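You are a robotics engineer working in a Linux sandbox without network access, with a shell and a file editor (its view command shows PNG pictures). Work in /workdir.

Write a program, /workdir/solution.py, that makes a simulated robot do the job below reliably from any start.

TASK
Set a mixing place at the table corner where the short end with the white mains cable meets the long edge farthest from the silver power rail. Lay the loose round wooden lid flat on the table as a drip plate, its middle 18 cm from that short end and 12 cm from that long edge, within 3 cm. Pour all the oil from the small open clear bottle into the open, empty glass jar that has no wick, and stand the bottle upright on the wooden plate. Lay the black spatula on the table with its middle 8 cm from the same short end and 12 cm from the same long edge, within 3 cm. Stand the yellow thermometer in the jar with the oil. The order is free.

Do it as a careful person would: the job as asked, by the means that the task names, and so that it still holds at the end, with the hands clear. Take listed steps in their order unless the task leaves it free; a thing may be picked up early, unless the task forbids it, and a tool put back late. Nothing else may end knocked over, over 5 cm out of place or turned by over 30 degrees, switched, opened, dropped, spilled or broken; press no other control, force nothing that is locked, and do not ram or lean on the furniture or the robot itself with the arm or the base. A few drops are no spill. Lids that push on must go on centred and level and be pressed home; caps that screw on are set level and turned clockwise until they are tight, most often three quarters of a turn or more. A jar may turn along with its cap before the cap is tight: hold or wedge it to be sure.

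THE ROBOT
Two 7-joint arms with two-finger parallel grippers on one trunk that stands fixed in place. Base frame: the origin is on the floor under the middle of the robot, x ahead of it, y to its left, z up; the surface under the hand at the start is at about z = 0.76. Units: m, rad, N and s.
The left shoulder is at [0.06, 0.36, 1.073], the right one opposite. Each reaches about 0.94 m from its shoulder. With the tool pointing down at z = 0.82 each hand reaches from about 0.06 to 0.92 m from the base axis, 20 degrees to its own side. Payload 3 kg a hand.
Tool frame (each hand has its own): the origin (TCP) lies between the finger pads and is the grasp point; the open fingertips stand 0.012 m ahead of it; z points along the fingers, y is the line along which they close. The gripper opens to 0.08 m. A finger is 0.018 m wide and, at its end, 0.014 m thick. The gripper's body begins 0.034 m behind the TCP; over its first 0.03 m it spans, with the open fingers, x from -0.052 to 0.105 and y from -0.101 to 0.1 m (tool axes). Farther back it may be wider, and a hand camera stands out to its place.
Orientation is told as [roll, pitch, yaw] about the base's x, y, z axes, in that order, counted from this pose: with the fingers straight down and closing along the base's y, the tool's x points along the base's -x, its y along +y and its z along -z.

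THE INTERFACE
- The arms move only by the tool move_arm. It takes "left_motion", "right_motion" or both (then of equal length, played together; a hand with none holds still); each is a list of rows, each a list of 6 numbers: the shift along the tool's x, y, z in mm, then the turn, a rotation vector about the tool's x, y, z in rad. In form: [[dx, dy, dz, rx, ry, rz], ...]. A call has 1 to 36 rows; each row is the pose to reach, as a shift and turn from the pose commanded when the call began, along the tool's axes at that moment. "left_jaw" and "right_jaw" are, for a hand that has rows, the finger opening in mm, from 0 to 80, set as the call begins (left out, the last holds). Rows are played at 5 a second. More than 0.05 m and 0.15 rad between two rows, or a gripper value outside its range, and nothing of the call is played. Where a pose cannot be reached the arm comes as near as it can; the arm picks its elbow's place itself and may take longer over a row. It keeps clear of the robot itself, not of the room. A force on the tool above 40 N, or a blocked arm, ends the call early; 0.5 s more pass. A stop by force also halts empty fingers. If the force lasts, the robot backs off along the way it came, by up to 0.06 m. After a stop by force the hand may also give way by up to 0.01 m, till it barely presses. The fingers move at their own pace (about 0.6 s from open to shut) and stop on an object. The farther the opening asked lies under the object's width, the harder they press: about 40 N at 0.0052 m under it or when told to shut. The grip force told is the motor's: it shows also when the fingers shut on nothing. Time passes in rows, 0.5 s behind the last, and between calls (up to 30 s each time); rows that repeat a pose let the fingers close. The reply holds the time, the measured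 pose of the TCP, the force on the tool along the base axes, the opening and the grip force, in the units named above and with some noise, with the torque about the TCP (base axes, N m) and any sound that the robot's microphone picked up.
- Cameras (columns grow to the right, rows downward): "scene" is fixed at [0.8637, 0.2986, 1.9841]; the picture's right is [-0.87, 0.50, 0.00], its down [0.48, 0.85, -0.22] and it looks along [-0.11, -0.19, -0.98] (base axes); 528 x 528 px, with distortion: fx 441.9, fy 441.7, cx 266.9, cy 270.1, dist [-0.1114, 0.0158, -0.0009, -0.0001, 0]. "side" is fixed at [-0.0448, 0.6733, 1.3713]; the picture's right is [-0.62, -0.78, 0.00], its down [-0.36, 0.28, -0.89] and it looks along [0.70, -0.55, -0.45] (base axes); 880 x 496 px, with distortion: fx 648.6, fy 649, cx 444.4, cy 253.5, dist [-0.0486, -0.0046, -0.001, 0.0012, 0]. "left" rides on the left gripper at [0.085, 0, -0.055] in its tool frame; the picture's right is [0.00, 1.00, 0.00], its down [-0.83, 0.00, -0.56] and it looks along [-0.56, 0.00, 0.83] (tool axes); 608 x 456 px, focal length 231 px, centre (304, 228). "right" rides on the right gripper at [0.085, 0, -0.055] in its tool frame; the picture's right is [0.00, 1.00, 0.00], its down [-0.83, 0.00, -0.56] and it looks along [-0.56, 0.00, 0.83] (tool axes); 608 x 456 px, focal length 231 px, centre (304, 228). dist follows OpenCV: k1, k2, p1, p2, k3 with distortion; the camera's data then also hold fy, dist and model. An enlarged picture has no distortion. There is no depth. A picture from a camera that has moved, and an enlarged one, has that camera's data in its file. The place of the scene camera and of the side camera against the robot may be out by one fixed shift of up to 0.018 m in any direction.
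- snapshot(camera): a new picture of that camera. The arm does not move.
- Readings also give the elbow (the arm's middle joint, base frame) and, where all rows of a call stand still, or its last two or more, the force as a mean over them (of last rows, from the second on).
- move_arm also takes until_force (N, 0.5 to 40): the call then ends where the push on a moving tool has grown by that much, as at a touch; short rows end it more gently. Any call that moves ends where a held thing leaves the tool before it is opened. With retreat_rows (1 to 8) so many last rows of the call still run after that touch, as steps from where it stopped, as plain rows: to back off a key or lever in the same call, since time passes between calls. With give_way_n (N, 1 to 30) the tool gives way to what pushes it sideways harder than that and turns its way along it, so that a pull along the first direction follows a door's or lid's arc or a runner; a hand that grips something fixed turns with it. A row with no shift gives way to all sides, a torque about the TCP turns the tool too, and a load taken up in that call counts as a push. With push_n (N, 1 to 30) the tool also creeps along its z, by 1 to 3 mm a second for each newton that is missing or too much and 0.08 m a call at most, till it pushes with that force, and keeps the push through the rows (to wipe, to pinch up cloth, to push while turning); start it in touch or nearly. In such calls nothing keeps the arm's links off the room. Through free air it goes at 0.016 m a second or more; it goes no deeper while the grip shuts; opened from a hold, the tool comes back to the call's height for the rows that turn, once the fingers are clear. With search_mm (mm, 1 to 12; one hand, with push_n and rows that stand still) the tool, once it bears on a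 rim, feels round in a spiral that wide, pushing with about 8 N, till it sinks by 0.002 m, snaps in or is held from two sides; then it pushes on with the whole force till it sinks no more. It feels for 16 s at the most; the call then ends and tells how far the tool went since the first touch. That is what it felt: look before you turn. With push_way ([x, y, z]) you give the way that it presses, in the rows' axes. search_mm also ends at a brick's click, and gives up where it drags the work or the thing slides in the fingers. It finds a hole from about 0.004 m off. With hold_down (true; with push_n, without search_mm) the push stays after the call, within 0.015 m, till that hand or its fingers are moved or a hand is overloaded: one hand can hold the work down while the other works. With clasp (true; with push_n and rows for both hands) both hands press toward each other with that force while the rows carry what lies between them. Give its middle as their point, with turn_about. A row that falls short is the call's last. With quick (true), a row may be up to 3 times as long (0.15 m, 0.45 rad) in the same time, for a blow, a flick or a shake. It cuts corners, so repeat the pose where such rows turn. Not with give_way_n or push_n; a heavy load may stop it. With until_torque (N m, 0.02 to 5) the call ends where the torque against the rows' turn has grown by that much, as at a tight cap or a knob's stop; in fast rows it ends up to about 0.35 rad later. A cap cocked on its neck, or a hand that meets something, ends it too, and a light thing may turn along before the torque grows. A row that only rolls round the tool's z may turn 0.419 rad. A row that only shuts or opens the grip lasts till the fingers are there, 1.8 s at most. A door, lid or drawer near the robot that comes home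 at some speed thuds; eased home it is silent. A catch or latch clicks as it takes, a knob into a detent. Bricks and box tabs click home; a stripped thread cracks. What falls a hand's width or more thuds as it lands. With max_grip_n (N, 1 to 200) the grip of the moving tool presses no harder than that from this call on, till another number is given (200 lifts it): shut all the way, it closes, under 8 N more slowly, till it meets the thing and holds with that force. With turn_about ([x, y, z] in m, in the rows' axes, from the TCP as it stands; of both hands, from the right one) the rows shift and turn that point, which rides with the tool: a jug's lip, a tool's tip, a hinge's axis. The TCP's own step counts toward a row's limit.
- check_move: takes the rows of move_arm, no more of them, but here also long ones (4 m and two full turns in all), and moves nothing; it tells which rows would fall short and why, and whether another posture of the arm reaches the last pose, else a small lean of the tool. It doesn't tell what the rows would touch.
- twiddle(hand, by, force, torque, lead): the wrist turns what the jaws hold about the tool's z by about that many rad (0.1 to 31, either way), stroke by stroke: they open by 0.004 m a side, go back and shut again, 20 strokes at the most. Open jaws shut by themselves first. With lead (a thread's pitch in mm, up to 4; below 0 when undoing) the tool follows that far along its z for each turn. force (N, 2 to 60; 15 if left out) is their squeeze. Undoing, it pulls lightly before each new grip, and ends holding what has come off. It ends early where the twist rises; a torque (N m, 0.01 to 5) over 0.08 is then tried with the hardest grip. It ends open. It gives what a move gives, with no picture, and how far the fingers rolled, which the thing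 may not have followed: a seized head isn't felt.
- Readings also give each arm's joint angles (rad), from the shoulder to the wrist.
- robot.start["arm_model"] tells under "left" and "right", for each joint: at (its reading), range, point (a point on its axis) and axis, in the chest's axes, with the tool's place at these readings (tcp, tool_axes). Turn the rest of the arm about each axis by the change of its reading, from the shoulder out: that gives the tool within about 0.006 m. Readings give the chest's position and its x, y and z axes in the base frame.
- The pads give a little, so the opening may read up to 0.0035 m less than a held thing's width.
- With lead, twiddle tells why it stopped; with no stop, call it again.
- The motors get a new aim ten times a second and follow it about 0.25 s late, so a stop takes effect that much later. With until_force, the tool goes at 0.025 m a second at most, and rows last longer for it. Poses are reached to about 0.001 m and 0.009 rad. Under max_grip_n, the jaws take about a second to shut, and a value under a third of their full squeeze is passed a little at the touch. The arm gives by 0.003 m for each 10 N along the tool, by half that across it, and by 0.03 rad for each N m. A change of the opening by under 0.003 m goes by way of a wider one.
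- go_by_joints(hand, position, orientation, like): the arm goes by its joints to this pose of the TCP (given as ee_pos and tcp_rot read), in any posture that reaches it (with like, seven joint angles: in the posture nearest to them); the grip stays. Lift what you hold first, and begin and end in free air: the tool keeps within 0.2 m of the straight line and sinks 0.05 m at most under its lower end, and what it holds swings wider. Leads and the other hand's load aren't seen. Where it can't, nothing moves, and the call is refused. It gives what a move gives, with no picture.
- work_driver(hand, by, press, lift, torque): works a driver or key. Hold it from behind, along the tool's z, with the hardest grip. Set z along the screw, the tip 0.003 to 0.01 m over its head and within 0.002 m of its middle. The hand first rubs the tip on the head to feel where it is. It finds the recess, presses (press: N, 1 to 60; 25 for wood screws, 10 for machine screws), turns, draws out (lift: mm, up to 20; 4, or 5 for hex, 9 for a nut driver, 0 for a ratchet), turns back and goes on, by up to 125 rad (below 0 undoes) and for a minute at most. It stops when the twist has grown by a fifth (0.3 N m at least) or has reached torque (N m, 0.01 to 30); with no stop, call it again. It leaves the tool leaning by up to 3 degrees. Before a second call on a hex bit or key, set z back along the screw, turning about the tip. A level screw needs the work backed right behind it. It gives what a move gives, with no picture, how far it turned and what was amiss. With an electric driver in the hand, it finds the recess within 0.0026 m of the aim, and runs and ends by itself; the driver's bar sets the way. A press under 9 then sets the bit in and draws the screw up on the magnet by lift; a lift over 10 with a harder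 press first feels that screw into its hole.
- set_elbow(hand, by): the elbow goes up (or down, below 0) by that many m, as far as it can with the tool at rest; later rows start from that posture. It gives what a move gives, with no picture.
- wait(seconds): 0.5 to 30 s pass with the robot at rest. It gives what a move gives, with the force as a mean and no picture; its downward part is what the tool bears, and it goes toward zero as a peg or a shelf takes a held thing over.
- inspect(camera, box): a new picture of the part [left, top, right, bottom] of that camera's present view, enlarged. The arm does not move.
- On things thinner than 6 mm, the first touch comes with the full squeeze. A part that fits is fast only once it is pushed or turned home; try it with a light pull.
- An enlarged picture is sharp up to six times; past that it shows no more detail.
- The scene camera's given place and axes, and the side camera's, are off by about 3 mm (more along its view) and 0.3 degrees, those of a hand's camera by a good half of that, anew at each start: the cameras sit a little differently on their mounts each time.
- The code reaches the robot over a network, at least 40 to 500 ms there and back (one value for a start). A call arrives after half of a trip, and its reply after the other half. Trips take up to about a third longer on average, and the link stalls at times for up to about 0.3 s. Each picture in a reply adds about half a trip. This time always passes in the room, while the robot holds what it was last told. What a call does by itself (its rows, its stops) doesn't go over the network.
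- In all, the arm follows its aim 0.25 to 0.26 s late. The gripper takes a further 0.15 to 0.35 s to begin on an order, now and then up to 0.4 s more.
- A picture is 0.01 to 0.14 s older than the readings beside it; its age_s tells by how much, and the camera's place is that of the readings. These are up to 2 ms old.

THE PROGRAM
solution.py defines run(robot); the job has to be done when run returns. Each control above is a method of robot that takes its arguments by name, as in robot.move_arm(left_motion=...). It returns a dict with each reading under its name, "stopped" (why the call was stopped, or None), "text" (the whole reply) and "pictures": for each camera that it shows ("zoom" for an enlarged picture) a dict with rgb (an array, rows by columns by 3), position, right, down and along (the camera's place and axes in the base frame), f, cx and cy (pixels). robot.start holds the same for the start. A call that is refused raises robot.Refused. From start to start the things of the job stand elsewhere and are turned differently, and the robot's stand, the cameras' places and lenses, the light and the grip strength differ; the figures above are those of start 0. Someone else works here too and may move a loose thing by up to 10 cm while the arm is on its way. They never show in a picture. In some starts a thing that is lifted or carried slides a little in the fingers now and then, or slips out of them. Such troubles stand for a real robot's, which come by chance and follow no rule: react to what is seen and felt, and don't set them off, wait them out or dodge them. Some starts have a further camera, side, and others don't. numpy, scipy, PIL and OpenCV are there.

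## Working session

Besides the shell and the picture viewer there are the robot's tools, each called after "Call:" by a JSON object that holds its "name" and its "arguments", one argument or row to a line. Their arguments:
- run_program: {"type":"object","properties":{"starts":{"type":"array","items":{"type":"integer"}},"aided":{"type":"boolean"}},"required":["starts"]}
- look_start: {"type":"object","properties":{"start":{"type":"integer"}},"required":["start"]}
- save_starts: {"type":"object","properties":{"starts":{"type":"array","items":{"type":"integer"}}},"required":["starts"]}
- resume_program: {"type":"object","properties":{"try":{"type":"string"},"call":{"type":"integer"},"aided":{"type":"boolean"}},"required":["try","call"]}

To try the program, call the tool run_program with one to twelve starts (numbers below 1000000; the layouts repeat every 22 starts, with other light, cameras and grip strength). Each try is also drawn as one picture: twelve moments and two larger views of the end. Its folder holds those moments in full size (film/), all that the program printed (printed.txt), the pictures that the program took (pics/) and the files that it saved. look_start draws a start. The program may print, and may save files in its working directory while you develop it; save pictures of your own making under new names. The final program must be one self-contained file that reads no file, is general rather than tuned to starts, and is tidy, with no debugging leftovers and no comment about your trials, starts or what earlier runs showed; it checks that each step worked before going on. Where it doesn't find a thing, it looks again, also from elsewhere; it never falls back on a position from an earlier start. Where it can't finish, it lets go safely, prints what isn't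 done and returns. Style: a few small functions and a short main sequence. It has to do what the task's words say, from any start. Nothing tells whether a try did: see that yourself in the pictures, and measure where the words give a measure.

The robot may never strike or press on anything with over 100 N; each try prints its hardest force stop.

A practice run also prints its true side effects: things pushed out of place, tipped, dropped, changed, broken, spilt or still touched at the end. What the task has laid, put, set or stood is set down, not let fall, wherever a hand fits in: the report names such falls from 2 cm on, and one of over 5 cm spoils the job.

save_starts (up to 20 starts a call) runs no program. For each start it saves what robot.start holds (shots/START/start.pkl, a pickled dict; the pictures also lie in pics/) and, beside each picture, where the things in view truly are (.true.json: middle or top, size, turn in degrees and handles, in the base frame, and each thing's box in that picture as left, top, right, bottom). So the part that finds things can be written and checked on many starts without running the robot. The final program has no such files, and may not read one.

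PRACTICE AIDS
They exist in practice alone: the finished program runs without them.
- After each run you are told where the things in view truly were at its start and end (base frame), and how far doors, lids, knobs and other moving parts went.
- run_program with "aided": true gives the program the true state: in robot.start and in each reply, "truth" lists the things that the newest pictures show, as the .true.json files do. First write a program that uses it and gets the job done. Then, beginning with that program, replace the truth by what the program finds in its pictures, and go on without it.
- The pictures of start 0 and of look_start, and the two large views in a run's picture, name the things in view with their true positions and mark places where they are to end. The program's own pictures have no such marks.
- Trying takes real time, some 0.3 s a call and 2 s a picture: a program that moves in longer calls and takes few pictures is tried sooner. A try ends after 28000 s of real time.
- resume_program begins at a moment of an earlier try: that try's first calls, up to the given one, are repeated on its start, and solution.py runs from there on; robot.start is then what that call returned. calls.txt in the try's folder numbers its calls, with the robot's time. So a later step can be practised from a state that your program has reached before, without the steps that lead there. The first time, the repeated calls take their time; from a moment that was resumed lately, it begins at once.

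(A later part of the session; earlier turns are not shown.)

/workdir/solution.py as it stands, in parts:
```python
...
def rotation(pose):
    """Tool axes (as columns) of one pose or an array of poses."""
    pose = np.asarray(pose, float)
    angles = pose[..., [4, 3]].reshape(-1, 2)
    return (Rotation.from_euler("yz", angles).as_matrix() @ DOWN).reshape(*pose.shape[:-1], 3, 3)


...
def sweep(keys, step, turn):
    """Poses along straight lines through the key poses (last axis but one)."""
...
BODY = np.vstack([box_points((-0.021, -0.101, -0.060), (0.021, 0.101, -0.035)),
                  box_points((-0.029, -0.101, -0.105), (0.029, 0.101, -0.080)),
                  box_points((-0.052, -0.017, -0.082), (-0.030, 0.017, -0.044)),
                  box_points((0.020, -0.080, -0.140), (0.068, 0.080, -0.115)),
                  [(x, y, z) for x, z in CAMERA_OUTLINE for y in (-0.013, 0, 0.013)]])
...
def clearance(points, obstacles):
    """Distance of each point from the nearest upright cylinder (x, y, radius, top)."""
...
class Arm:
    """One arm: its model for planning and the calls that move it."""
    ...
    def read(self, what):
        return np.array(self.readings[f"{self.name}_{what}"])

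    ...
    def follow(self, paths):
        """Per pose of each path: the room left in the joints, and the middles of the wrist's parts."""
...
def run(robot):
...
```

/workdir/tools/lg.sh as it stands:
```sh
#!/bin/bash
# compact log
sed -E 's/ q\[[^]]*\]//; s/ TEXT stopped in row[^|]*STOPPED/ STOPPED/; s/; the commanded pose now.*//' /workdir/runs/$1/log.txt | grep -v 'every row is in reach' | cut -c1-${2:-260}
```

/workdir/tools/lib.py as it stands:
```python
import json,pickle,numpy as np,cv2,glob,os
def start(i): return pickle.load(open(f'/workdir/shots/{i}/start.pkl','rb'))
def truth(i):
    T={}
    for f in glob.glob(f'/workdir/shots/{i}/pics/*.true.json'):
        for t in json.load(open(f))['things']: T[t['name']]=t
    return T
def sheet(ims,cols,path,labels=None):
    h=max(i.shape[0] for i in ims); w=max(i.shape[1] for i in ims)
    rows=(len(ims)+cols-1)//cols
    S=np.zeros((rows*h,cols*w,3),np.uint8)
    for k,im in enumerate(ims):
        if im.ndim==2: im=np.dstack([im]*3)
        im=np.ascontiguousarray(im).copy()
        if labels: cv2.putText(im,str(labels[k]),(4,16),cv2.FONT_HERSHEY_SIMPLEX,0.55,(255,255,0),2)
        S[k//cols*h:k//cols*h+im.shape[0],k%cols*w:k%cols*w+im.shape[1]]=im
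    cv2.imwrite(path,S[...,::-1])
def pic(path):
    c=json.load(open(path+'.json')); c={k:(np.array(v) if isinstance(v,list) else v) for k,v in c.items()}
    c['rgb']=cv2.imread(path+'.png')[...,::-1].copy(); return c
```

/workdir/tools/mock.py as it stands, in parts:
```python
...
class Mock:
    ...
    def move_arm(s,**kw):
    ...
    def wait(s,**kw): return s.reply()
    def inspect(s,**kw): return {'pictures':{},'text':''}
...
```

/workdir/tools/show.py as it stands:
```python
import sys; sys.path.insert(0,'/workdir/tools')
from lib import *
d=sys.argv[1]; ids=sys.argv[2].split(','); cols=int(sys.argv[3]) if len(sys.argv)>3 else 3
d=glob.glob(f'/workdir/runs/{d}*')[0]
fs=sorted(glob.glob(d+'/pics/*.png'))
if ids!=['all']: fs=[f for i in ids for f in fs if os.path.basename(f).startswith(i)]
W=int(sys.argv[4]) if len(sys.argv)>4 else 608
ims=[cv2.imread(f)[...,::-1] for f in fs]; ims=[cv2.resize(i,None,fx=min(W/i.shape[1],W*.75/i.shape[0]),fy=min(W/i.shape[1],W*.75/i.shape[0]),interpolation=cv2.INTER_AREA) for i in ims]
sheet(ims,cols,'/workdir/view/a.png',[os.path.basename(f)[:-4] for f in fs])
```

```bash
cd /workdir/scratch && cat > dbg2.py <<'E'
import sys; sys.path.insert(0,'/workdir/tools')
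from mock import *
import solution as S
from solution import *
orig=S.Arm.costs
def costs(self, routes, obstacles, gap, load=None, judged_from=0):
    c=orig(self,routes,obstacles,gap,load,judged_from)
    if load is not None and len(routes[0])==9 and not judged_from and not np.isfinite(c).any():
        routes = np.array([[self.pose, *route] for route in routes]); paths = sweep(routes, 0.045, 0.25)
        room,wr=self.follow(paths); print('start',np.round(self.pose,2),np.round(self.read('joint angles'),2))
        for i in range(0,len(routes),6):
          for i in (i,i+2):
            turn, shift = rotation(paths[i]).transpose(0, 2, 1), paths[i, :, None, :3]
            body=BODY@turn+shift
            print(i,np.round(routes[i,3],2),'room',round(room[i].min(),2),room[i].argmin(),'/',room.shape[1],'body',round(clearance(body,obstacles).min(),3),'load',round(clearance(load@turn+shift,obstacles).min(),3))
        sys.exit()
    return c
S.Arm.costs=costs
S.run(Mock(S,int(sys.argv[1])))
E
python3 dbg2.py 3 | tail -52 | awk 'NR%2==0 || NR<4'
```

```text
gap 0.048 0.0
start [ 0.53  0.07  0.83 -1.09  1.08] [0.48 0.72 0.02 1.8  1.27 1.16 0.69]
0 [ 0.47  0.04  0.86 -1.47  1.08] room 0.0 38 / 46 body 0.037 load 0.011
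2 [ 0.47  0.04  0.86 -1.47  1.08] room 0.0 38 / 46 body 0.037 load 0.011
8 [ 0.49  0.05  0.86 -1.21  1.08] room 0.0 40 / 46 body 0.037 load 0.011
14 [ 0.51  0.06  0.86 -0.95  1.08] room 0.0 41 / 46 body 0.037 load 0.011
20 [ 0.53  0.07  0.86 -0.69  1.08] room 0.0 43 / 46 body 0.037 load 0.011
26 [ 0.54  0.09  0.86 -0.42  1.08] room 0.0 43 / 46 body 0.037 load 0.011
32 [ 0.55  0.11  0.86 -0.16  1.08] room -0.34 33 / 46 body 0.037 load 0.011
38 [0.55 0.14 0.86 0.1  1.08] room -0.1 34 / 46 body 0.037 load 0.011
44 [0.54 0.16 0.86 0.36 1.08] room -0.02 18 / 46 body 0.037 load 0.011
50 [0.53 0.18 0.86 0.62 1.08] room -0.01 16 / 46 body 0.037 load 0.011
56 [0.51 0.19 0.86 0.88 1.08] room 0.0 15 / 46 body 0.037 load 0.011
62 [0.49 0.21 0.86 1.15 1.08] room -0.01 14 / 46 body 0.037 load 0.011
68 [0.47 0.21 0.86 1.41 1.08] room 0.0 14 / 46 body 0.037 load 0.011
74 [0.45 0.21 0.86 1.67 1.08] room -0.11 34 / 46 body 0.037 load 0.011
80 [0.43 0.21 0.86 1.93 1.08] room 0.0 13 / 46 body 0.037 load 0.011
86 [0.41 0.2  0.86 2.19 1.08] room 0.0 13 / 46 body 0.037 load 0.011
92 [0.39 0.18 0.86 2.46 1.08] room 0.0 12 / 46 body 0.037 load 0.011
98 [0.38 0.16 0.86 2.72 1.08] room 0.0 12 / 46 body 0.037 load 0.011
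104 [0.37 0.14 0.86 2.98 1.08] room 0.0 12 / 46 body 0.037 load 0.011
110 [0.37 0.12 0.86 3.24 1.08] room -0.22 18 / 46 body 0.037 load 0.011
116 [0.38 0.1  0.86 3.5  1.08] room 0.0 11 / 46 body 0.037 load 0.011
122 [0.39 0.08 0.86 3.76 1.08] room 0.0 11 / 46 body 0.037 load 0.011
128 [0.4  0.06 0.86 4.03 1.08] room 0.0 10 / 46 body 0.037 load 0.011
134 [0.42 0.05 0.86 4.29 1.08] room 0.0 10 / 46 body 0.037 load 0.011
140 [0.44 0.04 0.86 4.55 1.08] room 0.0 9 / 46 body 0.037 load 0.011
146 [0.47 0.04 0.86 4.81 1.08] room -0.01 14 / 46 body 0.037 load 0.011
```

Call:
{"name": "run_program", "arguments": {
  "starts": [2,4,5,7,9,10],
  "aided": true
}}

```text
start 2: the program ran to its end; ended at 194 s after 97 calls; force stops 0; side effects: none; picture: runs/010_start2/film.png
truly, at the start (base frame, m): wooden lid middle [0.679, -0.198, 0.771], turned -135.0 degrees; class table top [1.202, 0.381, 0.76], turned -135.0 degrees; oil bottle middle [0.781, -0.031, 0.805], turned -43.0 degrees; candle jar middle [0.54, 0.132, 0.8], turned 63.0 degrees; spatula middle [0.671, 0.139, 0.765], turned -45.0 degrees; thermometer middle [0.737, 0.225, 0.775], turned -135.0 degrees; jar top [0.54, 0.132, 0.77], turned 63.0 degrees; bottle stand middle [1.273, 0.16, 0.78], turned 134.0 degrees; wick tube middle [0.531, -0.279, 0.766], turned -132.0 degrees; probe cap middle [0.685, 0.277, 0.766], turned -135.0 degrees; care card middle [0.717, -0.283, 0.762], turned -43.0 degrees; laminated menu middle [0.721, -0.229, 0.761], turned -43.0 degrees; laminated guide middle [0.725, -0.231, 0.762], turned -44.0 degrees; work mat middle [0.733, -0.23, 0.76], turned -43.0 degrees; laminated guide middle [0.8, 0.261, 0.761], turned -134.0 degrees; laminated menu middle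 [0.804, 0.26, 0.762], turned -134.0 degrees
truly, at the end (base frame, m): wooden lid middle [0.474, -0.035, 0.768], turned -142.0 degrees; class table top [1.202, 0.381, 0.76], turned -135.0 degrees; oil bottle middle [0.473, -0.037, 0.822], turned -45.0 degrees; candle jar middle [0.54, 0.132, 0.8], turned 63.0 degrees; spatula middle [0.402, -0.107, 0.764], turned -47.0 degrees; thermometer middle [0.55, 0.115, 0.843], turned -146.0 degrees; jar top [0.54, 0.132, 0.77], turned 63.0 degrees; bottle stand middle [1.273, 0.16, 0.78], turned 134.0 degrees; wick tube middle [0.531, -0.279, 0.766], turned -132.0 degrees
truly, parts that move: melter handle turns from 0 (shut) to 132 (open) degrees: 0 at the start, 0 to 0 on the way, 0 at the end; melter heat switch turns from 0 (shut) to 14 (open) degrees: -0 at the start, -0 to -0 on the way, -0 at the end; power button slides from 0 (shut) to 1 (open) mm: -0 at the start, -0 to -0 on the way, -0 at the end; unit button slides from 0 (shut) to 1 (open) mm: -0 at the start, -0 to -0 on the way, -0 at the end; melter handle turns from 0 (shut) to 132 (open) degrees: 0 at the start, 0 to 0 on the way, 0 at the end; melter handle turns from 0 (shut) to 132 (open) degrees: 0 at the start, 0 to 0 on the way, 0 at the end; melter handle turns from 0 (shut) to 132 (open) degrees: 0 at the start, 0 to 0 on the way, 0 at the end

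start 4: the program ran to its end; ended at 205 s after 99 calls; force stops 0; side effects: wooden lid was let fall 4 cm into its place; picture: runs/010_start4/film.png
truly, at the start (base frame, m): wooden lid middle [0.643, -0.163, 0.771], turned -135.0 degrees; class table top [1.167, 0.417, 0.76], turned -135.0 degrees; oil bottle middle [0.746, 0.004, 0.805], turned -43.0 degrees; candle jar middle [0.482, 0.154, 0.8], turned -11.0 degrees; spatula middle [0.606, 0.196, 0.765], turned -45.0 degrees; thermometer middle [0.701, 0.26, 0.775], turned -135.0 degrees; jar top [0.482, 0.154, 0.77], turned -11.0 degrees; bottle stand middle [1.186, 0.213, 0.78], turned 141.0 degrees; melter lid middle [0.839, -0.065, 0.938], turned -127.0 degrees; care card middle [0.681, -0.248, 0.762], turned -43.0 degrees; laminated guide middle [0.689, -0.195, 0.762], turned -44.0 degrees; laminated menu middle [0.686, -0.194, 0.761], turned -43.0 degrees; work mat middle [0.698, -0.194, 0.76], turned -43.0 degrees; wick tube middle [0.496, -0.243, 0.766], turned -132.0 degrees; probe cap middle [0.649, 0.312, 0.766], turned -135.0 degrees
truly, at the end (base frame, m): wooden lid middle [0.445, -0.04, 0.768], turned -102.0 degrees; class table top [1.167, 0.417, 0.76], turned -135.0 degrees; oil bottle middle [0.446, -0.038, 0.822], turned -46.0 degrees; candle jar middle [0.482, 0.154, 0.8], turned -11.0 degrees; spatula middle [0.368, -0.069, 0.764], turned -48.0 degrees; thermometer middle [0.492, 0.136, 0.843], turned -146.0 degrees; jar top [0.482, 0.154, 0.77], turned -11.0 degrees; bottle stand middle [1.186, 0.213, 0.78], turned 141.0 degrees; wick tube middle [0.496, -0.243, 0.766], turned -132.0 degrees
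truly, parts that move: melter handle turns from 0 (shut) to 132 (open) degrees: 0 at the start, 0 to 0 on the way, 0 at the end; melter heat switch turns from 0 (shut) to 14 (open) degrees: -0 at the start, -0 to -0 on the way, -0 at the end; power button slides from 0 (shut) to 1 (open) mm: -0 at the start, -0 to -0 on the way, -0 at the end; unit button slides from 0 (shut) to 1 (open) mm: -0 at the start, -0 to -0 on the way, -0 at the end; melter handle turns from 0 (shut) to 132 (open) degrees: 0 at the start, 0 to 0 on the way, 0 at the end; melter handle turns from 0 (shut) to 132 (open) degrees: 0 at the start, 0 to 0 on the way, 0 at the end; melter handle turns from 0 (shut) to 132 (open) degrees: 0 at the start, 0 to 0 on the way, 0 at the end

start 5: the program crashed; ended at 18 s after 12 calls; force stops 0; side effects: none; picture: runs/010_start5/film.png
truly, at the start (base frame, m): wooden lid middle [0.643, -0.163, 0.771], turned -135.0 degrees; class table top [1.167, 0.417, 0.76], turned -135.0 degrees; oil bottle middle [0.746, 0.004, 0.805], turned -43.0 degrees; candle jar middle [0.503, 0.149, 0.8], turned -98.0 degrees; spatula middle [0.617, 0.171, 0.765], turned -45.0 degrees; thermometer middle [0.701, 0.26, 0.775], turned -135.0 degrees; jar top [0.503, 0.149, 0.77], turned -98.0 degrees; bottle stand middle [1.215, 0.237, 0.78], turned -53.0 degrees; wick tube middle [0.496, -0.243, 0.766], turned -132.0 degrees; melter lid middle [0.839, -0.065, 0.938], turned -127.0 degrees; care card middle [0.681, -0.248, 0.762], turned -43.0 degrees; laminated menu middle [0.686, -0.194, 0.761], turned -43.0 degrees; laminated guide middle [0.689, -0.195, 0.762], turned -44.0 degrees; work mat middle [0.698, -0.194, 0.76], turned -43.0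 degrees; probe cap middle [0.649, 0.312, 0.766], turned -135.0 degrees
truly, at the end (base frame, m): wooden lid middle [0.643, -0.163, 0.771], turned -135.0 degrees; class table top [1.167, 0.417, 0.76], turned -135.0 degrees; oil bottle middle [0.746, 0.004, 0.805], turned -43.0 degrees; candle jar middle [0.503, 0.149, 0.8], turned -98.0 degrees; spatula middle [0.617, 0.171, 0.765], turned -45.0 degrees; thermometer middle [0.701, 0.26, 0.775], turned -135.0 degrees; jar top [0.503, 0.149, 0.77], turned -98.0 degrees; bottle stand middle [1.215, 0.237, 0.78], turned -53.0 degrees; wick tube middle [0.496, -0.243, 0.766], turned -132.0 degrees
truly, parts that move: melter handle turns from 0 (shut) to 132 (open) degrees: 0 at the start, 0 to 0 on the way, 0 at the end
Traceback (most recent call last):
  File "solution.py", line 524, in run
    survey(w, 'a')
    ~~~~~~^^^^^^^^
  File "solution.py", line 517, in survey
    for arm in w.arms: park(arm)
                       ~~~~^^^^^
  File "solution.py", line 312, in park
    if np.abs(arm.pose - home).max() > 0.01: arm.go([raised(arm.pose, SAFE), home], jaw=0.08)
                                             ~~~~~~^^^^^^^^^^^^^^^^^^^^^^^^^^^^^^^^^^^^^^^^^^
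  File "solution.py", line 220, in go
    raise Trouble(f"the {self.name} hand did not get there ({stopped or 'out of reach'})")
<run_path>.Trouble: the right hand did not get there (out of reach)

start 7: the program ran to its end; ended at 206 s after 97 calls; force stops 0; side effects: none; picture: runs/010_start7/film.png
truly, at the start (base frame, m): wooden lid middle [0.643, -0.163, 0.771], turned -135.0 degrees; class table top [1.167, 0.417, 0.76], turned -135.0 degrees; oil bottle middle [0.746, 0.004, 0.805], turned -43.0 degrees; candle jar middle [0.514, 0.103, 0.8], turned -4.0 degrees; spatula middle [0.637, 0.166, 0.765], turned -45.0 degrees; thermometer middle [0.701, 0.26, 0.775], turned -135.0 degrees; jar top [0.514, 0.103, 0.77], turned -4.0 degrees; bottle stand middle [1.249, 0.248, 0.78], turned -50.0 degrees; probe cap middle [0.649, 0.312, 0.766], turned -135.0 degrees; laminated guide middle [0.765, 0.297, 0.761], turned -134.0 degrees; laminated menu middle [0.768, 0.295, 0.762], turned -134.0 degrees; work mat middle [0.778, 0.283, 0.76], turned -135.0 degrees; melter lid middle [0.839, -0.065, 0.938], turned -127.0 degrees
truly, at the end (base frame, m): wooden lid middle [0.439, 0.002, 0.768], turned -99.0 degrees; class table top [1.167, 0.417, 0.76], turned -135.0 degrees; oil bottle middle [0.433, -0.001, 0.822], turned -31.0 degrees; candle jar middle [0.514, 0.103, 0.8], turned -4.0 degrees; spatula middle [0.367, -0.07, 0.764], turned -48.0 degrees; thermometer middle [0.524, 0.085, 0.843], turned -151.0 degrees; jar top [0.514, 0.103, 0.77], turned -4.0 degrees; bottle stand middle [1.249, 0.248, 0.78], turned -50.0 degrees; wick tube middle [0.496, -0.243, 0.766], turned -132.0 degrees
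truly, parts that move: melter heat switch turns from 0 (shut) to 14 (open) degrees: -0 at the start, -0 to -0 on the way, -0 at the end; melter handle turns from 0 (shut) to 132 (open) degrees: 0 at the start, 0 to 0 on the way, 0 at the end; power button slides from 0 (shut) to 1 (open) mm: -0 at the start, -0 to -0 on the way, -0 at the end; unit button slides from 0 (shut) to 1 (open) mm: -0 at the start, -0 to -0 on the way, -0 at the end; melter handle turns from 0 (shut) to 132 (open) degrees: 0 at the start, 0 to 0 on the way, 0 at the end; melter handle turns from 0 (shut) to 132 (open) degrees: 0 at the start, 0 to 0 on the way, 0 at the end; melter handle turns from 0 (shut) to 132 (open) degrees: 0 at the start, 0 to 0 on the way, 0 at the end

start 9: the program ran to its end; ended at 224 s after 97 calls; force stops 0; side effects: none; picture: runs/010_start9/film.png
truly, at the start (base frame, m): wooden lid middle [0.714, -0.163, 0.771], turned -135.0 degrees; class table top [1.238, 0.417, 0.76], turned -135.0 degrees; oil bottle middle [0.829, 0.012, 0.805], turned 142.0 degrees; candle jar middle [0.565, 0.173, 0.8], turned -105.0 degrees; spatula middle [0.708, 0.166, 0.765], turned -45.0 degrees; thermometer middle [0.772, 0.26, 0.775], turned -135.0 degrees; jar top [0.565, 0.173, 0.77], turned -105.0 degrees; bottle stand middle [1.34, 0.191, 0.78], turned -135.0 degrees; probe cap middle [0.72, 0.312, 0.766], turned -135.0 degrees; wick tube middle [0.567, -0.244, 0.766], turned -132.0 degrees
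truly, at the end (base frame, m): wooden lid middle [0.509, 0.0, 0.768], turned -128.0 degrees; class table top [1.238, 0.417, 0.76], turned -135.0 degrees; oil bottle middle [0.511, 0.001, 0.822], turned 125.0 degrees; candle jar middle [0.565, 0.173, 0.8], turned -105.0 degrees; spatula middle [0.438, -0.07, 0.764], turned -47.0 degrees; thermometer middle [0.577, 0.157, 0.843], turned -139.0 degrees; jar top [0.565, 0.173, 0.77], turned -105.0 degrees; bottle stand middle [1.34, 0.191, 0.78], turned -135.0 degrees
truly, parts that move: melter heat switch turns from 0 (shut) to 14 (open) degrees: -0 at the start, -0 to -0 on the way, -0 at the end; melter handle turns from 0 (shut) to 132 (open) degrees: 0 at the start, 0 to 0 on the way, 0 at the end; power button slides from 0 (shut) to 1 (open) mm: -0 at the start, -0 to -0 on the way, -0 at the end; unit button slides from 0 (shut) to 1 (open) mm: -0 at the start, -0 to -0 on the way, -0 at the end; melter handle turns from 0 (shut) to 132 (open) degrees: 0 at the start, 0 to 0 on the way, 0 at the end; melter handle turns from 0 (shut) to 132 (open) degrees: 0 at the start, 0 to 0 on the way, 0 at the end; melter handle turns from 0 (shut) to 132 (open) degrees: 0 at the start, 0 to 0 on the way, 0 at the end

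start 10: the program crashed; ended at 12 s after 6 calls; force stops 0; side effects: none; picture: runs/010_start10/film.png
truly, at the start (base frame, m): wooden lid middle [0.643, -0.163, 0.771], turned -135.0 degrees; class table top [1.167, 0.417, 0.76], turned -135.0 degrees; oil bottle middle [0.746, 0.004, 0.805], turned -43.0 degrees; candle jar middle [0.559, 0.111, 0.8], turned 60.0 degrees; spatula middle [0.605, 0.201, 0.765], turned -45.0 degrees; thermometer middle [0.701, 0.26, 0.775], turned -135.0 degrees; jar top [0.559, 0.111, 0.77], turned 60.0 degrees; bottle stand middle [1.239, 0.212, 0.78], turned -60.0 degrees; wick tube middle [0.496, -0.243, 0.766], turned -132.0 degrees; probe cap middle [0.649, 0.312, 0.766], turned -135.0 degrees; melter lid middle [0.839, -0.065, 0.938], turned -127.0 degrees; laminated menu middle [0.686, -0.194, 0.761], turned -43.0 degrees; laminated guide middle [0.689, -0.195, 0.762], turned -44.0 degrees; care card middle [0.681, -0.248, 0.762], turned -43.0 degrees; work mat middle [0.698, -0.194, 0.76], turned -43.0 degrees; melter lid middle [0.925, 0.15, 0.938], turned 124.0 degrees
truly, at the end (base frame, m): wooden lid middle [0.643, -0.163, 0.771], turned -135.0 degrees; class table top [1.167, 0.417, 0.76], turned -135.0 degrees; oil bottle middle [0.746, 0.004, 0.805], turned -43.0 degrees; candle jar middle [0.559, 0.111, 0.8], turned 60.0 degrees; spatula middle [0.605, 0.201, 0.765], turned -45.0 degrees; thermometer middle [0.701, 0.26, 0.775], turned -135.0 degrees; jar top [0.559, 0.111, 0.77], turned 60.0 degrees; bottle stand middle [1.239, 0.212, 0.78], turned -60.0 degrees; melter lid middle [0.839, -0.065, 0.938], turned -127.0 degrees; laminated menu middle [0.686, -0.194, 0.761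], turned -43.0 degrees; laminated guide middle [0.689, -0.195, 0.762], turned -44.0 degrees; probe cap middle [0.649, 0.312, 0.766], turned -135.0 degrees; wick tube middle [0.496, -0.243, 0.766], turned -132.0 degrees; work mat middle [0.698, -0.194, 0.76], turned -43.0 degrees; care card middle [0.681, -0.248, 0.762], turned -43.0 degrees; wick holder middle [0.7, -0.027, 0.762], turned -48.0 degrees
Traceback (most recent call last):
  File "solution.py", line 524, in run
    survey(w, 'a')
    ~~~~~~^^^^^^^^
  File "solution.py", line 513, in survey
    arm.go([np.array([max(mid[0], 0.42) - 0.02, mid[1] + 0.17 * arm.side, TABLE + 0.32, 0, deg(25)])])
    ~~~~~~^^^^^^^^^^^^^^^^^^^^^^^^^^^^^^^^^^^^^^^^^^^^^^^^^^^^^^^^^^^^^^^^^^^^^^^^^^^^^^^^^^^^^^^^^^^^
  File "solution.py", line 220, in go
    raise Trouble(f"the {self.name} hand did not get there ({stopped or 'out of reach'})")
<run_path>.Trouble: the right hand did not get there (out of reach)
```

```bash
cd /workdir; bash tools/lg.sh 010_start5 330 | tail -5; bash tools/lg.sh 010_start10 330 | tail -4; echo; bash tools/lg.sh 010_start4 330 | sed -n '14,40p'; grep -H -i -E "moved|trouble" runs/010_*/out.txt
```

```text
8 t=None inspect camera=left box=[54, 77, 364, 387]
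9 t=None snapshot camera=right TEXT taken
10 t=None inspect camera=right box=[240, 74, 553, 388]
11 t=14.3 move_arm left_jaw=80.0 left[11] p[0.4206, 0.4986, 1.1209] r[0.0, 0.0, 0.003] F[0.8, 0.2, 1.0] gap 0.0803 g0.0
12 t=17.5 move_arm right_jaw=80.0 right[13] p[0.4149, -0.5032, 1.122] r[0.0, 0.004, 0.002] F[1.1, 0.1, -0.1] gap 0.08 g0.1
3 t=None snapshot camera=scene TEXT taken
4 t=None inspect camera=scene box=[156, 126, 404, 374]
5 t=8.7 move_arm  left[10] p[0.5896, 0.1946, 1.0786] r[0.0, 0.434, 0.004] F[-0.5, 1.3, -0.1] gap 0.0798 g0.0
6 t=11.7 move_arm  right[11] p[0.586, -0.1474, 1.0786] r[-0.002, 0.436, -0.003] F[0.0, 0.2, 0.7] gap 0.0798 g0.0

12 t=20.1 move_arm right_jaw=80.0 right[12] p[0.4188, -0.5, 1.121] r[0.0, -0.002, 0.0] F[-0.2, 0.4, 0.1] gap 0.0801 g0.0
14 t=24.3 move_arm right_jaw=80.0 right[13] p[0.6411, -0.1633, 1.0276] r[0.0, 0.009, 0.061] F[-0.6, -0.1, -0.1] gap 0.0801 g0.0
15 t=None inspect camera=right box=[214, 59, 393, 239]
16 t=26.7 move_arm  right[6] p[0.6438, -0.1629, 0.8393] r[0.004, -0.003, 0.07] F[0.1, 0.7, 0.2] gap 0.0801 g0.0
17 t=None inspect camera=right box=[216, 131, 391, 306]
18 t=30.7 move_arm until_force=6 right[14] p[0.6451, -0.1633, 0.7785] r[-0.003, 0.002, 0.061] F[-0.5, 0.0, 0.6] gap 0.0801 g0.0
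19 t=32.9 move_arm right_jaw=0 max_grip_n=200 right[5] p[0.6452, -0.1634, 0.7788] r[-0.003, 0.002, 0.061] F[0.2, 0.2, 0.2] gap 0.0723 g42.8
21 t=37.2 move_arm  right[15] p[0.4399, -0.0007, 0.783] r[0.004, 0.0, 0.239] F[-0.1, -0.3, 0.2] gap 0.0723 g42.5
      TRUTH wooden lid [0.438, -0.001, 0.775] y-125.0 t1
22 t=39.3 move_arm until_force=3 right[8] p[0.4405, 0.0009, 0.7766] r[-0.004, -0.005, 0.239] F[0.1, 0.1, 0.6] gap 0.0722 g43.0 STOPPED stopped in row 6 (right hand): the force on the tool changed by as much as was asked
      TRUTH wooden lid [0.439, 0.0, 0.769] y-125.0 t0
23 t=41.4 move_arm right_jaw=80.0 max_grip_n=200 right[5] p[0.4405, 0.0008, 0.7766] r[-0.004, -0.005, 0.239] F[-0.8, 0.6, -0.4] gap 0.08 g0.0
      TRUTH wooden lid [0.44, -0.003, 0.769] y-126.0 t0
24 t=43.3 move_arm  right[5] p[0.4406, 0.0012, 0.837] r[-0.004, -0.005, 0.239] F[0.4, 0.8, -0.2] gap 0.08 g0.0
      TRUTH wooden lid [0.445, -0.04, 0.768] y-102.0 t0
25 t=45.3 move_arm  right[6] p[0.4394, 0.0013, 1.0293] r[0.005, -0.003, 0.239] F[-0.1, 0.8, 0.6] gap 0.08 g0.1
26 t=None inspect camera=right box=[207, 47, 400, 240]
27 t=49.4 move_arm right_jaw=80.0 right[15] p[0.4182, -0.5006, 1.1192] r[0.0, 0.003, 0.002] F[0.9, 0.1, -0.5] gap 0.08 g0.0
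29 t=53.5 move_arm left_jaw=40.0 left[12] p[0.625, 0.1724, 1.0305] r[-0.005, 0.264, -0.789] F[-0.6, 0.5, 0.4] gap 0.0402 g0.0
30 t=None inspect camera=left box=[219, 88, 392, 261]
31 t=55.9 move_arm  left[6] p[0.6264, 0.1728, 0.8335] r[0.005, 0.26, -0.782] F[-0.5, -0.3, 0.2] gap 0.0402 g0.2
32 t=None inspect camera=left box=[216, 116, 397, 297]
33 t=59.8 move_arm until_force=6 left[13] p[0.6143, 0.183, 0.7761] r[-0.002, 0.257, -0.785] F[-0.3, 0.9, -0.2] gap 0.0402 g0.0
34 t=62.0 move_arm left_jaw=0 max_grip_n=200 left[5] p[0.6143, 0.1829, 0.7759] r[-0.003, 0.258, -0.786] F[0.2, -0.1, 0.3] gap 0.01 g43.4
35 t=None check_move  left hand would fall short: row 5, 6 (row 5: joint 7 at its end (1 is at the shoulder); short by 0.005 m and 0.297 rad; another posture of the arm reaches the last pose)
36 t=None check_move  left hand would fall short: row 5, 6 (row 5: joint 7 at its end (1 is at the shoulder); short by 0.006 m and 0.314 rad; another posture of the arm reaches the last pose)
38 t=69.0 move_arm  left[26] p[0.3757, -0.0848, 0.7827] r[-0.002, 0.258, -0.784] F[0.9, 0.2, -0.9] gap 0.01 g43.0
```

```bash
cd /workdir && cp solution.py scratch/sol_aided1.py && sed -n '20,26p' runs/010_start4/calls.txt | cut -c1-200; cat tools/base.py > solution.py; cat >> solution.py <<'E'
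def run(robot):
    def lid(r): 
        t=[t for t in r['truth'] if t['name']=='wooden lid']
        return (t[0]['centre'], t[0]['tilt'], t[0]['yaw'], t[0]['foot_top_z']) if t else None
    def say(r): print(r['right_ee_pos'], r['right_finger_gap'], r['right_contact_force'], lid(r))
    say(robot.start)
    r=robot.move_arm(right_motion=[[0]*6]*5, right_jaw=80); say(r)
    robot.inspect(camera='right', box=[130,230,480,456])
    for k in range(7):
        r=robot.move_arm(right_motion=[[0,0,-3,0,0,0]]); say(r)
        if k in (1,4): robot.inspect(camera='right', box=[130,230,480,456])
E
```

```text
20 33.4 s check_move
21 37.2 s move_arm
22 39.3 s move_arm
23 41.4 s move_arm
24 43.3 s move_arm
25 45.3 s move_arm
26 45.5 s inspect
```

Call:
{"name": "resume_program", "arguments": {
  "try": "010_start4",
  "call": 22,
  "aided": true
}}

```text
start 4: the program ran to its end; ended at 50 s after 11 calls; force stops 0; side effects: none; picture: runs/011_start4/film.png
truly, at the start (base frame, m): wooden lid middle [0.643, -0.163, 0.771], turned -135.0 degrees; class table top [1.167, 0.417, 0.76], turned -135.0 degrees; oil bottle middle [0.746, 0.004, 0.805], turned -43.0 degrees; candle jar middle [0.482, 0.154, 0.8], turned -11.0 degrees; spatula middle [0.606, 0.196, 0.765], turned -45.0 degrees; thermometer middle [0.701, 0.26, 0.775], turned -135.0 degrees; jar top [0.482, 0.154, 0.77], turned -11.0 degrees; bottle stand middle [1.186, 0.213, 0.78], turned 141.0 degrees; melter lid middle [0.839, -0.065, 0.938], turned -127.0 degrees; care card middle [0.681, -0.248, 0.762], turned -43.0 degrees; laminated guide middle [0.689, -0.195, 0.762], turned -44.0 degrees; laminated menu middle [0.686, -0.194, 0.761], turned -43.0 degrees; work mat middle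 [0.698, -0.194, 0.76], turned -43.0 degrees; wick tube middle [0.496, -0.243, 0.766], turned -132.0 degrees; probe cap middle [0.649, 0.312, 0.766], turned -135.0 degrees
truly, at the end (base frame, m): wooden lid middle [0.44, -0.002, 0.768], turned -127.0 degrees; class table top [1.167, 0.417, 0.76], turned -135.0 degrees; oil bottle middle [0.746, 0.004, 0.805], turned -43.0 degrees; candle jar middle [0.482, 0.154, 0.8], turned -11.0 degrees; spatula middle [0.606, 0.196, 0.765], turned -45.0 degrees; thermometer middle [0.701, 0.26, 0.775], turned -135.0 degrees; jar top [0.482, 0.154, 0.77], turned -11.0 degrees; bottle stand middle [1.186, 0.213, 0.78], turned 141.0 degrees; wick sticker middle [0.644, 0.022, 0.762], turned -121.0 degrees; sticker backing middle [0.644, 0.023, 0.761], turned -121.0 degrees; wick tube middle [0.496, -0.243, 0.766], turned -132.0 degrees; wick holder middle [0.7, -0.027, 0.762], turned -48.0 degrees; laminated menu middle [0.686, -0.194, 0.761], turned -43.0 degrees; laminated guide middle [0.69, -0.195, 0.762], turned -44.0 degrees; work mat middle [0.698, -0.194, 0.76], turned -43.0 degrees; wick tube middle [0.757, 0.095, 0.767], turned -42.0 degrees
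truly, parts that move: melter handle turns from 0 (shut) to 132 (open) degrees: 0 at the start, 0 to 0 on the way, 0 at the end; melter heat switch turns from 0 (shut) to 14 (open) degrees: -0 at the start, -0 to -0 on the way, -0 at the end
[0.4403, 0.0009, 0.7768] 0.072 [0.4, 1.1, 0.2] ([0.439, 0.0, 0.769], 0, -125.0, [0.76, 0.777])
[0.4403, 0.0008, 0.7768] 0.0801 [-0.8, -1.2, 0.4] ([0.44, -0.003, 0.769], 0, -126.0, [0.76, 0.777])
[0.4397, 0.0011, 0.7793] 0.0801 [-0.9, -0.2, 0.7] ([0.44, -0.002, 0.768], 0, -127.0, [0.76, 0.777])
[0.4397, 0.001, 0.7825] 0.0801 [-0.2, -0.1, 0.6] ([0.44, -0.002, 0.768], 0, -127.0, [0.76, 0.777])
[0.4407, 0.0013, 0.7856] 0.0801 [0.5, 0.7, 0.1] ([0.44, -0.002, 0.768], 0, -127.0, [0.76, 0.777])
[0.4409, 0.0015, 0.7888] 0.0801 [-0.2, -0.3, 0.3] ([0.44, -0.002, 0.768], 0, -127.0, [0.76, 0.777])
[0.441, 0.0015, 0.7911] 0.0801 [-0.2, 0.2, 0.1] ([0.44, -0.002, 0.768], 0, -127.0, [0.76, 0.777])
[0.4408, 0.0014, 0.7947] 0.0801 [-0.8, 0.1, 0.1] ([0.44, -0.002, 0.768], 0, -127.0, [0.76, 0.777])
[0.4407, 0.0015, 0.7974] 0.0801 [-0.2, 0.0, 0.1] ([0.44, -0.002, 0.768], 0, -127.0, [0.76, 0.777])
```

```bash
cd /workdir && python3 tools/show.py 011_start4 all 3 520; ls runs/011_start4/pics
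```

```text
031_zoom.json
031_zoom.png
034_zoom.json
034_zoom.png
039_zoom.json
039_zoom.png
```

View /workdir/view/a.png

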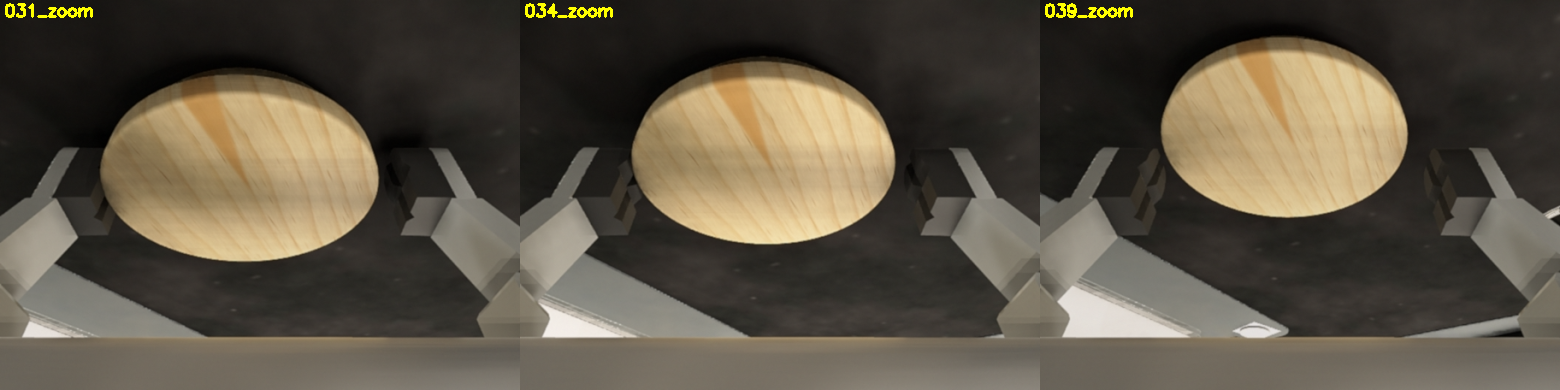

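```bash
cd /workdir && bash tools/lg.sh 010_start7 200 | grep -v -E "inspect|snapshot" | sed -n '38,66p'
```

```text
49 t=98.0 move_arm until_force=6 right[14] p[0.7457, 0.0042, 0.8347] r[-0.019, 1.079, 2.576] F[0.2, -0.2, 0.2] gap 0.0801 g0.0
50 t=100.6 move_arm right_jaw=0 max_grip_n=200 right[5] p[0.7454, 0.0046, 0.8353] r[-0.011, 1.077, 2.578] F[-1.1, 0.1, 0.4] gap 0.0379 g41.9
53 t=108.1 move_arm  right[29] p[0.4395, 0.1451, 0.8616] r[-0.002, 1.08, 2.621] F[-0.3, 0.4, -1.4] gap 0.0401 g42.2
      TRUTH oil bottle [0.437, 0.145, 0.82] y-44.0 t3
55 t=112.2 move_arm  right[14] p[0.4805, 0.1223, 0.8761] r[0.002, 0.119, 2.634] F[0.4, -0.1, -2.2] gap 0.0401 g42.4
      TRUTH oil bottle [0.449, 0.138, 0.853] y-55.0 t58
56 t=118.1 move_arm  right[26] p[0.4944, 0.1147, 0.8738] r[-0.003, -0.496, 2.628] F[-0.4, 0.2, -0.7] gap 0.04 g42.4
      TRUTH oil bottle [0.457, 0.134, 0.875] y-129.0 t93
57 t=122.5 move_arm  right[18] p[0.5145, 0.1027, 0.8796] r[0.005, -1.157, 2.62] F[-0.1, 0.3, -1.2] gap 0.04 g42.4
      TRUTH oil bottle [0.486, 0.118, 0.906] y173.0 t131
58 t=129.3 wait seconds=6
60 t=137.0 move_arm  right[32] p[0.4394, 0.1456, 0.8637] r[-0.004, 1.077, 2.629] F[-0.6, 0.2, -1.2] gap 0.0399 g41.7
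      TRUTH oil bottle [0.438, 0.145, 0.822] y-44.0 t3
63 t=141.7 move_arm  right[15] p[0.4376, 0.0014, 0.8647] r[0.002, 1.089, 2.85] F[-1.0, -2.2, 14.9] gap 0.0399 g42.1
      TRUTH oil bottle [0.436, 0.0, 0.823] y-32.0 t3
64 t=143.0 move_arm until_force=3 right[15] p[0.4374, 0.0017, 0.8651] r[-0.002, 1.082, 2.848] F[0.6, 0.5, 0.5] gap 0.0399 g41.5 STOPPED stopped in row 2 (right hand): the force on the tool changed by 
65 t=145.2 move_arm right_jaw=80.0 max_grip_n=200 right[5] p[0.4365, 0.0011, 0.8646] r[0.012, 1.077, 2.869] F[0.5, -0.2, -0.5] gap 0.0798 g0.1
      TRUTH oil bottle [0.433, -0.001, 0.822] y-31.0 t0
66 t=147.0 move_arm  right[5] p[0.3867, 0.0152, 0.8936] r[-0.014, 1.077, 2.855] F[-0.7, -0.9, -0.9] gap 0.0798 g0.1
67 t=148.8 move_arm  right[5] p[0.3852, 0.0159, 1.0298] r[0.014, 1.075, 2.874] F[0.2, 0.2, -0.4] gap 0.0798 g0.0
68 t=152.2 move_arm right_jaw=80.0 right[13] p[0.4044, -0.2419, 1.0743] r[0.0, 0.532, 1.446] F[-0.9, 0.0, 0.2] gap 0.0798 g0.1
69 t=155.6 move_arm right_jaw=80.0 right[13] p[0.4201, -0.5004, 1.1201] r[0.0, 0.003, -0.005] F[-0.3, -0.3, 0.9] gap 0.0798 g0.1
71 t=159.8 move_arm left_jaw=70.0 left[14] p[0.7559, 0.206, 1.0295] r[-0.005, 0.121, -0.784] F[-0.8, 0.1, 0.1] gap 0.0701 g0.0
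73 t=162.2 move_arm  left[6] p[0.757, 0.2065, 0.8378] r[0.005, 0.127, -0.782] F[0.8, 0.3, -0.5] gap 0.0701 g0.0
75 t=166.1 move_arm until_force=6 left[13] p[0.7509, 0.212, 0.7799] r[-0.005, 0.118, -0.791] F[-0.3, 0.0, 0.1] gap 0.0701 g0.2
76 t=168.5 move_arm left_jaw=0 max_grip_n=200 left[5] p[0.7508, 0.2118, 0.7797] r[-0.005, 0.118, -0.791] F[-1.0, -0.1, -0.1] gap 0.0443 g42.0
79 t=174.1 move_arm  left[19] p[0.541, 0.0571, 1.0042] r[0.0, -1.014, -1.04] F[-0.1, -0.9, -0.7] gap 0.0443 g42.3
      TRUTH thermometer [0.528, 0.078, 0.94] y-149.0 t155
82 t=181.1 move_arm until_force=2 left[30] p[0.5353, 0.0704, 0.9136] r[0.005, -0.913, -1.042] F[0.7, 0.2, -0.4] gap 0.0443 g42.1 STOPPED stopped in row 26 (left hand): the force on the tool changed by
```

```bash
cd /workdir && ls runs/010_start7/pics | grep png | tr '\n' ' '; python3 tools/show.py 010_start7 004,005,010,011,012,013 3 540
```

```text
000_left.png 000_right.png 000_scene.png 000_side.png 004_scene.png 005_zoom.png 009_left.png 010_zoom.png 011_right.png 012_zoom.png 018_zoom.png 021_zoom.png 033_zoom.png 038_zoom.png 041_zoom.png 053_zoom.png 060_zoom.png 062_zoom.png 066_zoom.png 070_zoom.png 077_zoom.png 080_zoom.png 093_zoom.png 095_zoom.png 100_zoom.png 102_left.png 103_zoom.png 110_zoom.png 112_scene.png 113_zoom.png 116_left.png 117_zoom.png 118_right.png 119_zoom.png 
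```

View /workdir/view/a.png

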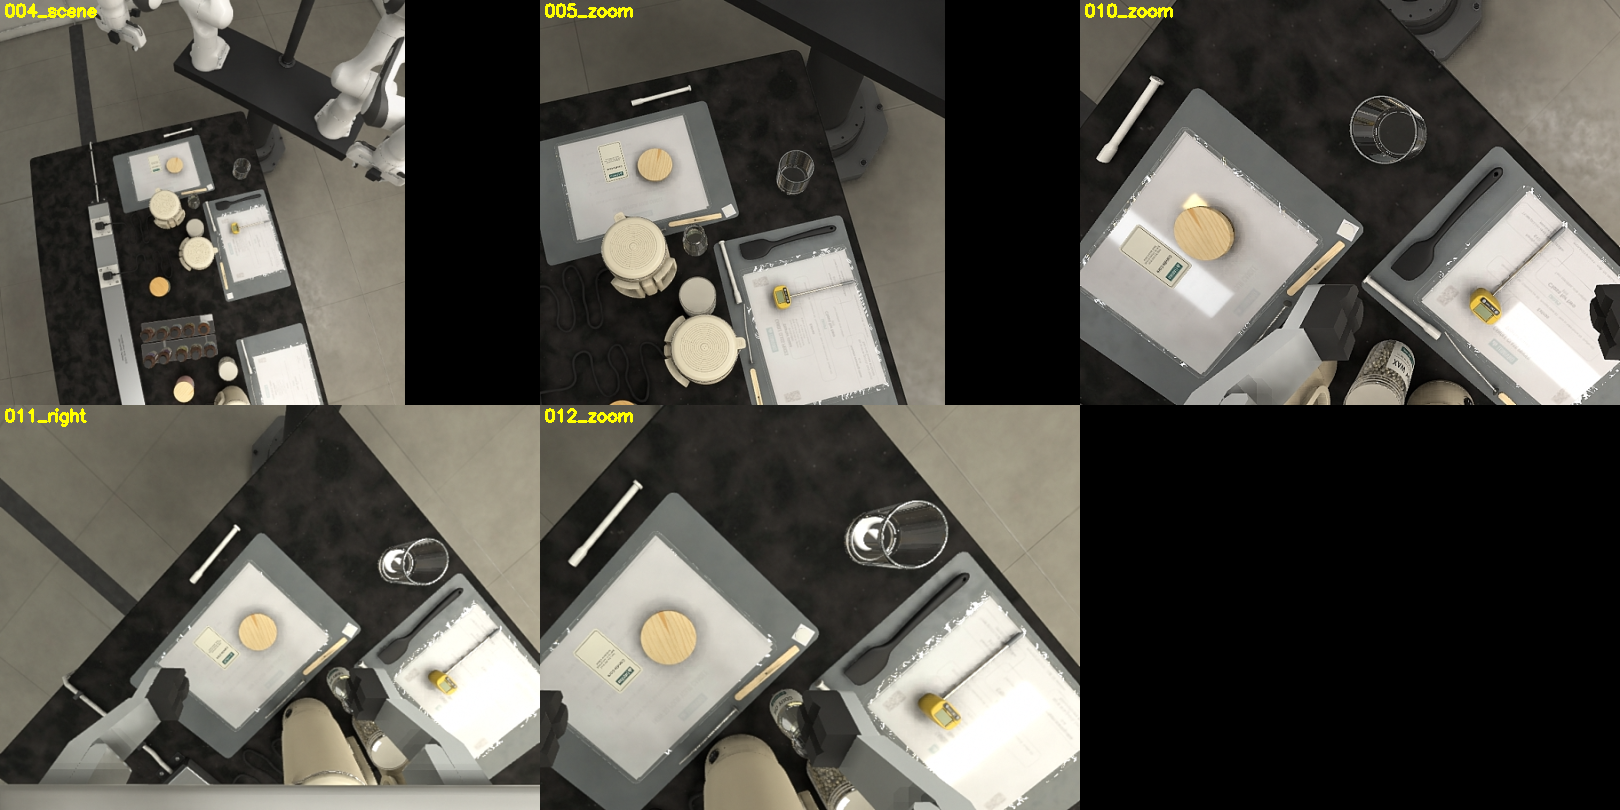

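```bash
cd /workdir && cat > solution.py <<'E'
import numpy as np
def run(robot):
    p=np.array(robot.start['right_ee_pos'])
    out=[]
    for d,n in (((-0.15,-0.3,0),9),((0.15,0.3,0),9),((-0.1,0,-0.05),3),((0.0,0,-0.02),5),((0.003,0,0),1),((0.0,0.002,0),1)):
        d=np.array(d); t=d*[-1,1,-1]*1000; p=p+d
        r=robot.move_arm(right_motion=[[*(t*k/n),0,0,0] for k in list(range(1,n+1))+[n]])
        e=[np.round((r['right_ee_pos']-p)*1000,1).tolist()]
        for s in (0.5,1.5):
            r=robot.wait(seconds=s); e.append(np.round((r['right_ee_pos']-p)*1000,1).tolist())
        print(e, r['right_tcp_rot'])
E
```

```text
(no output)
```

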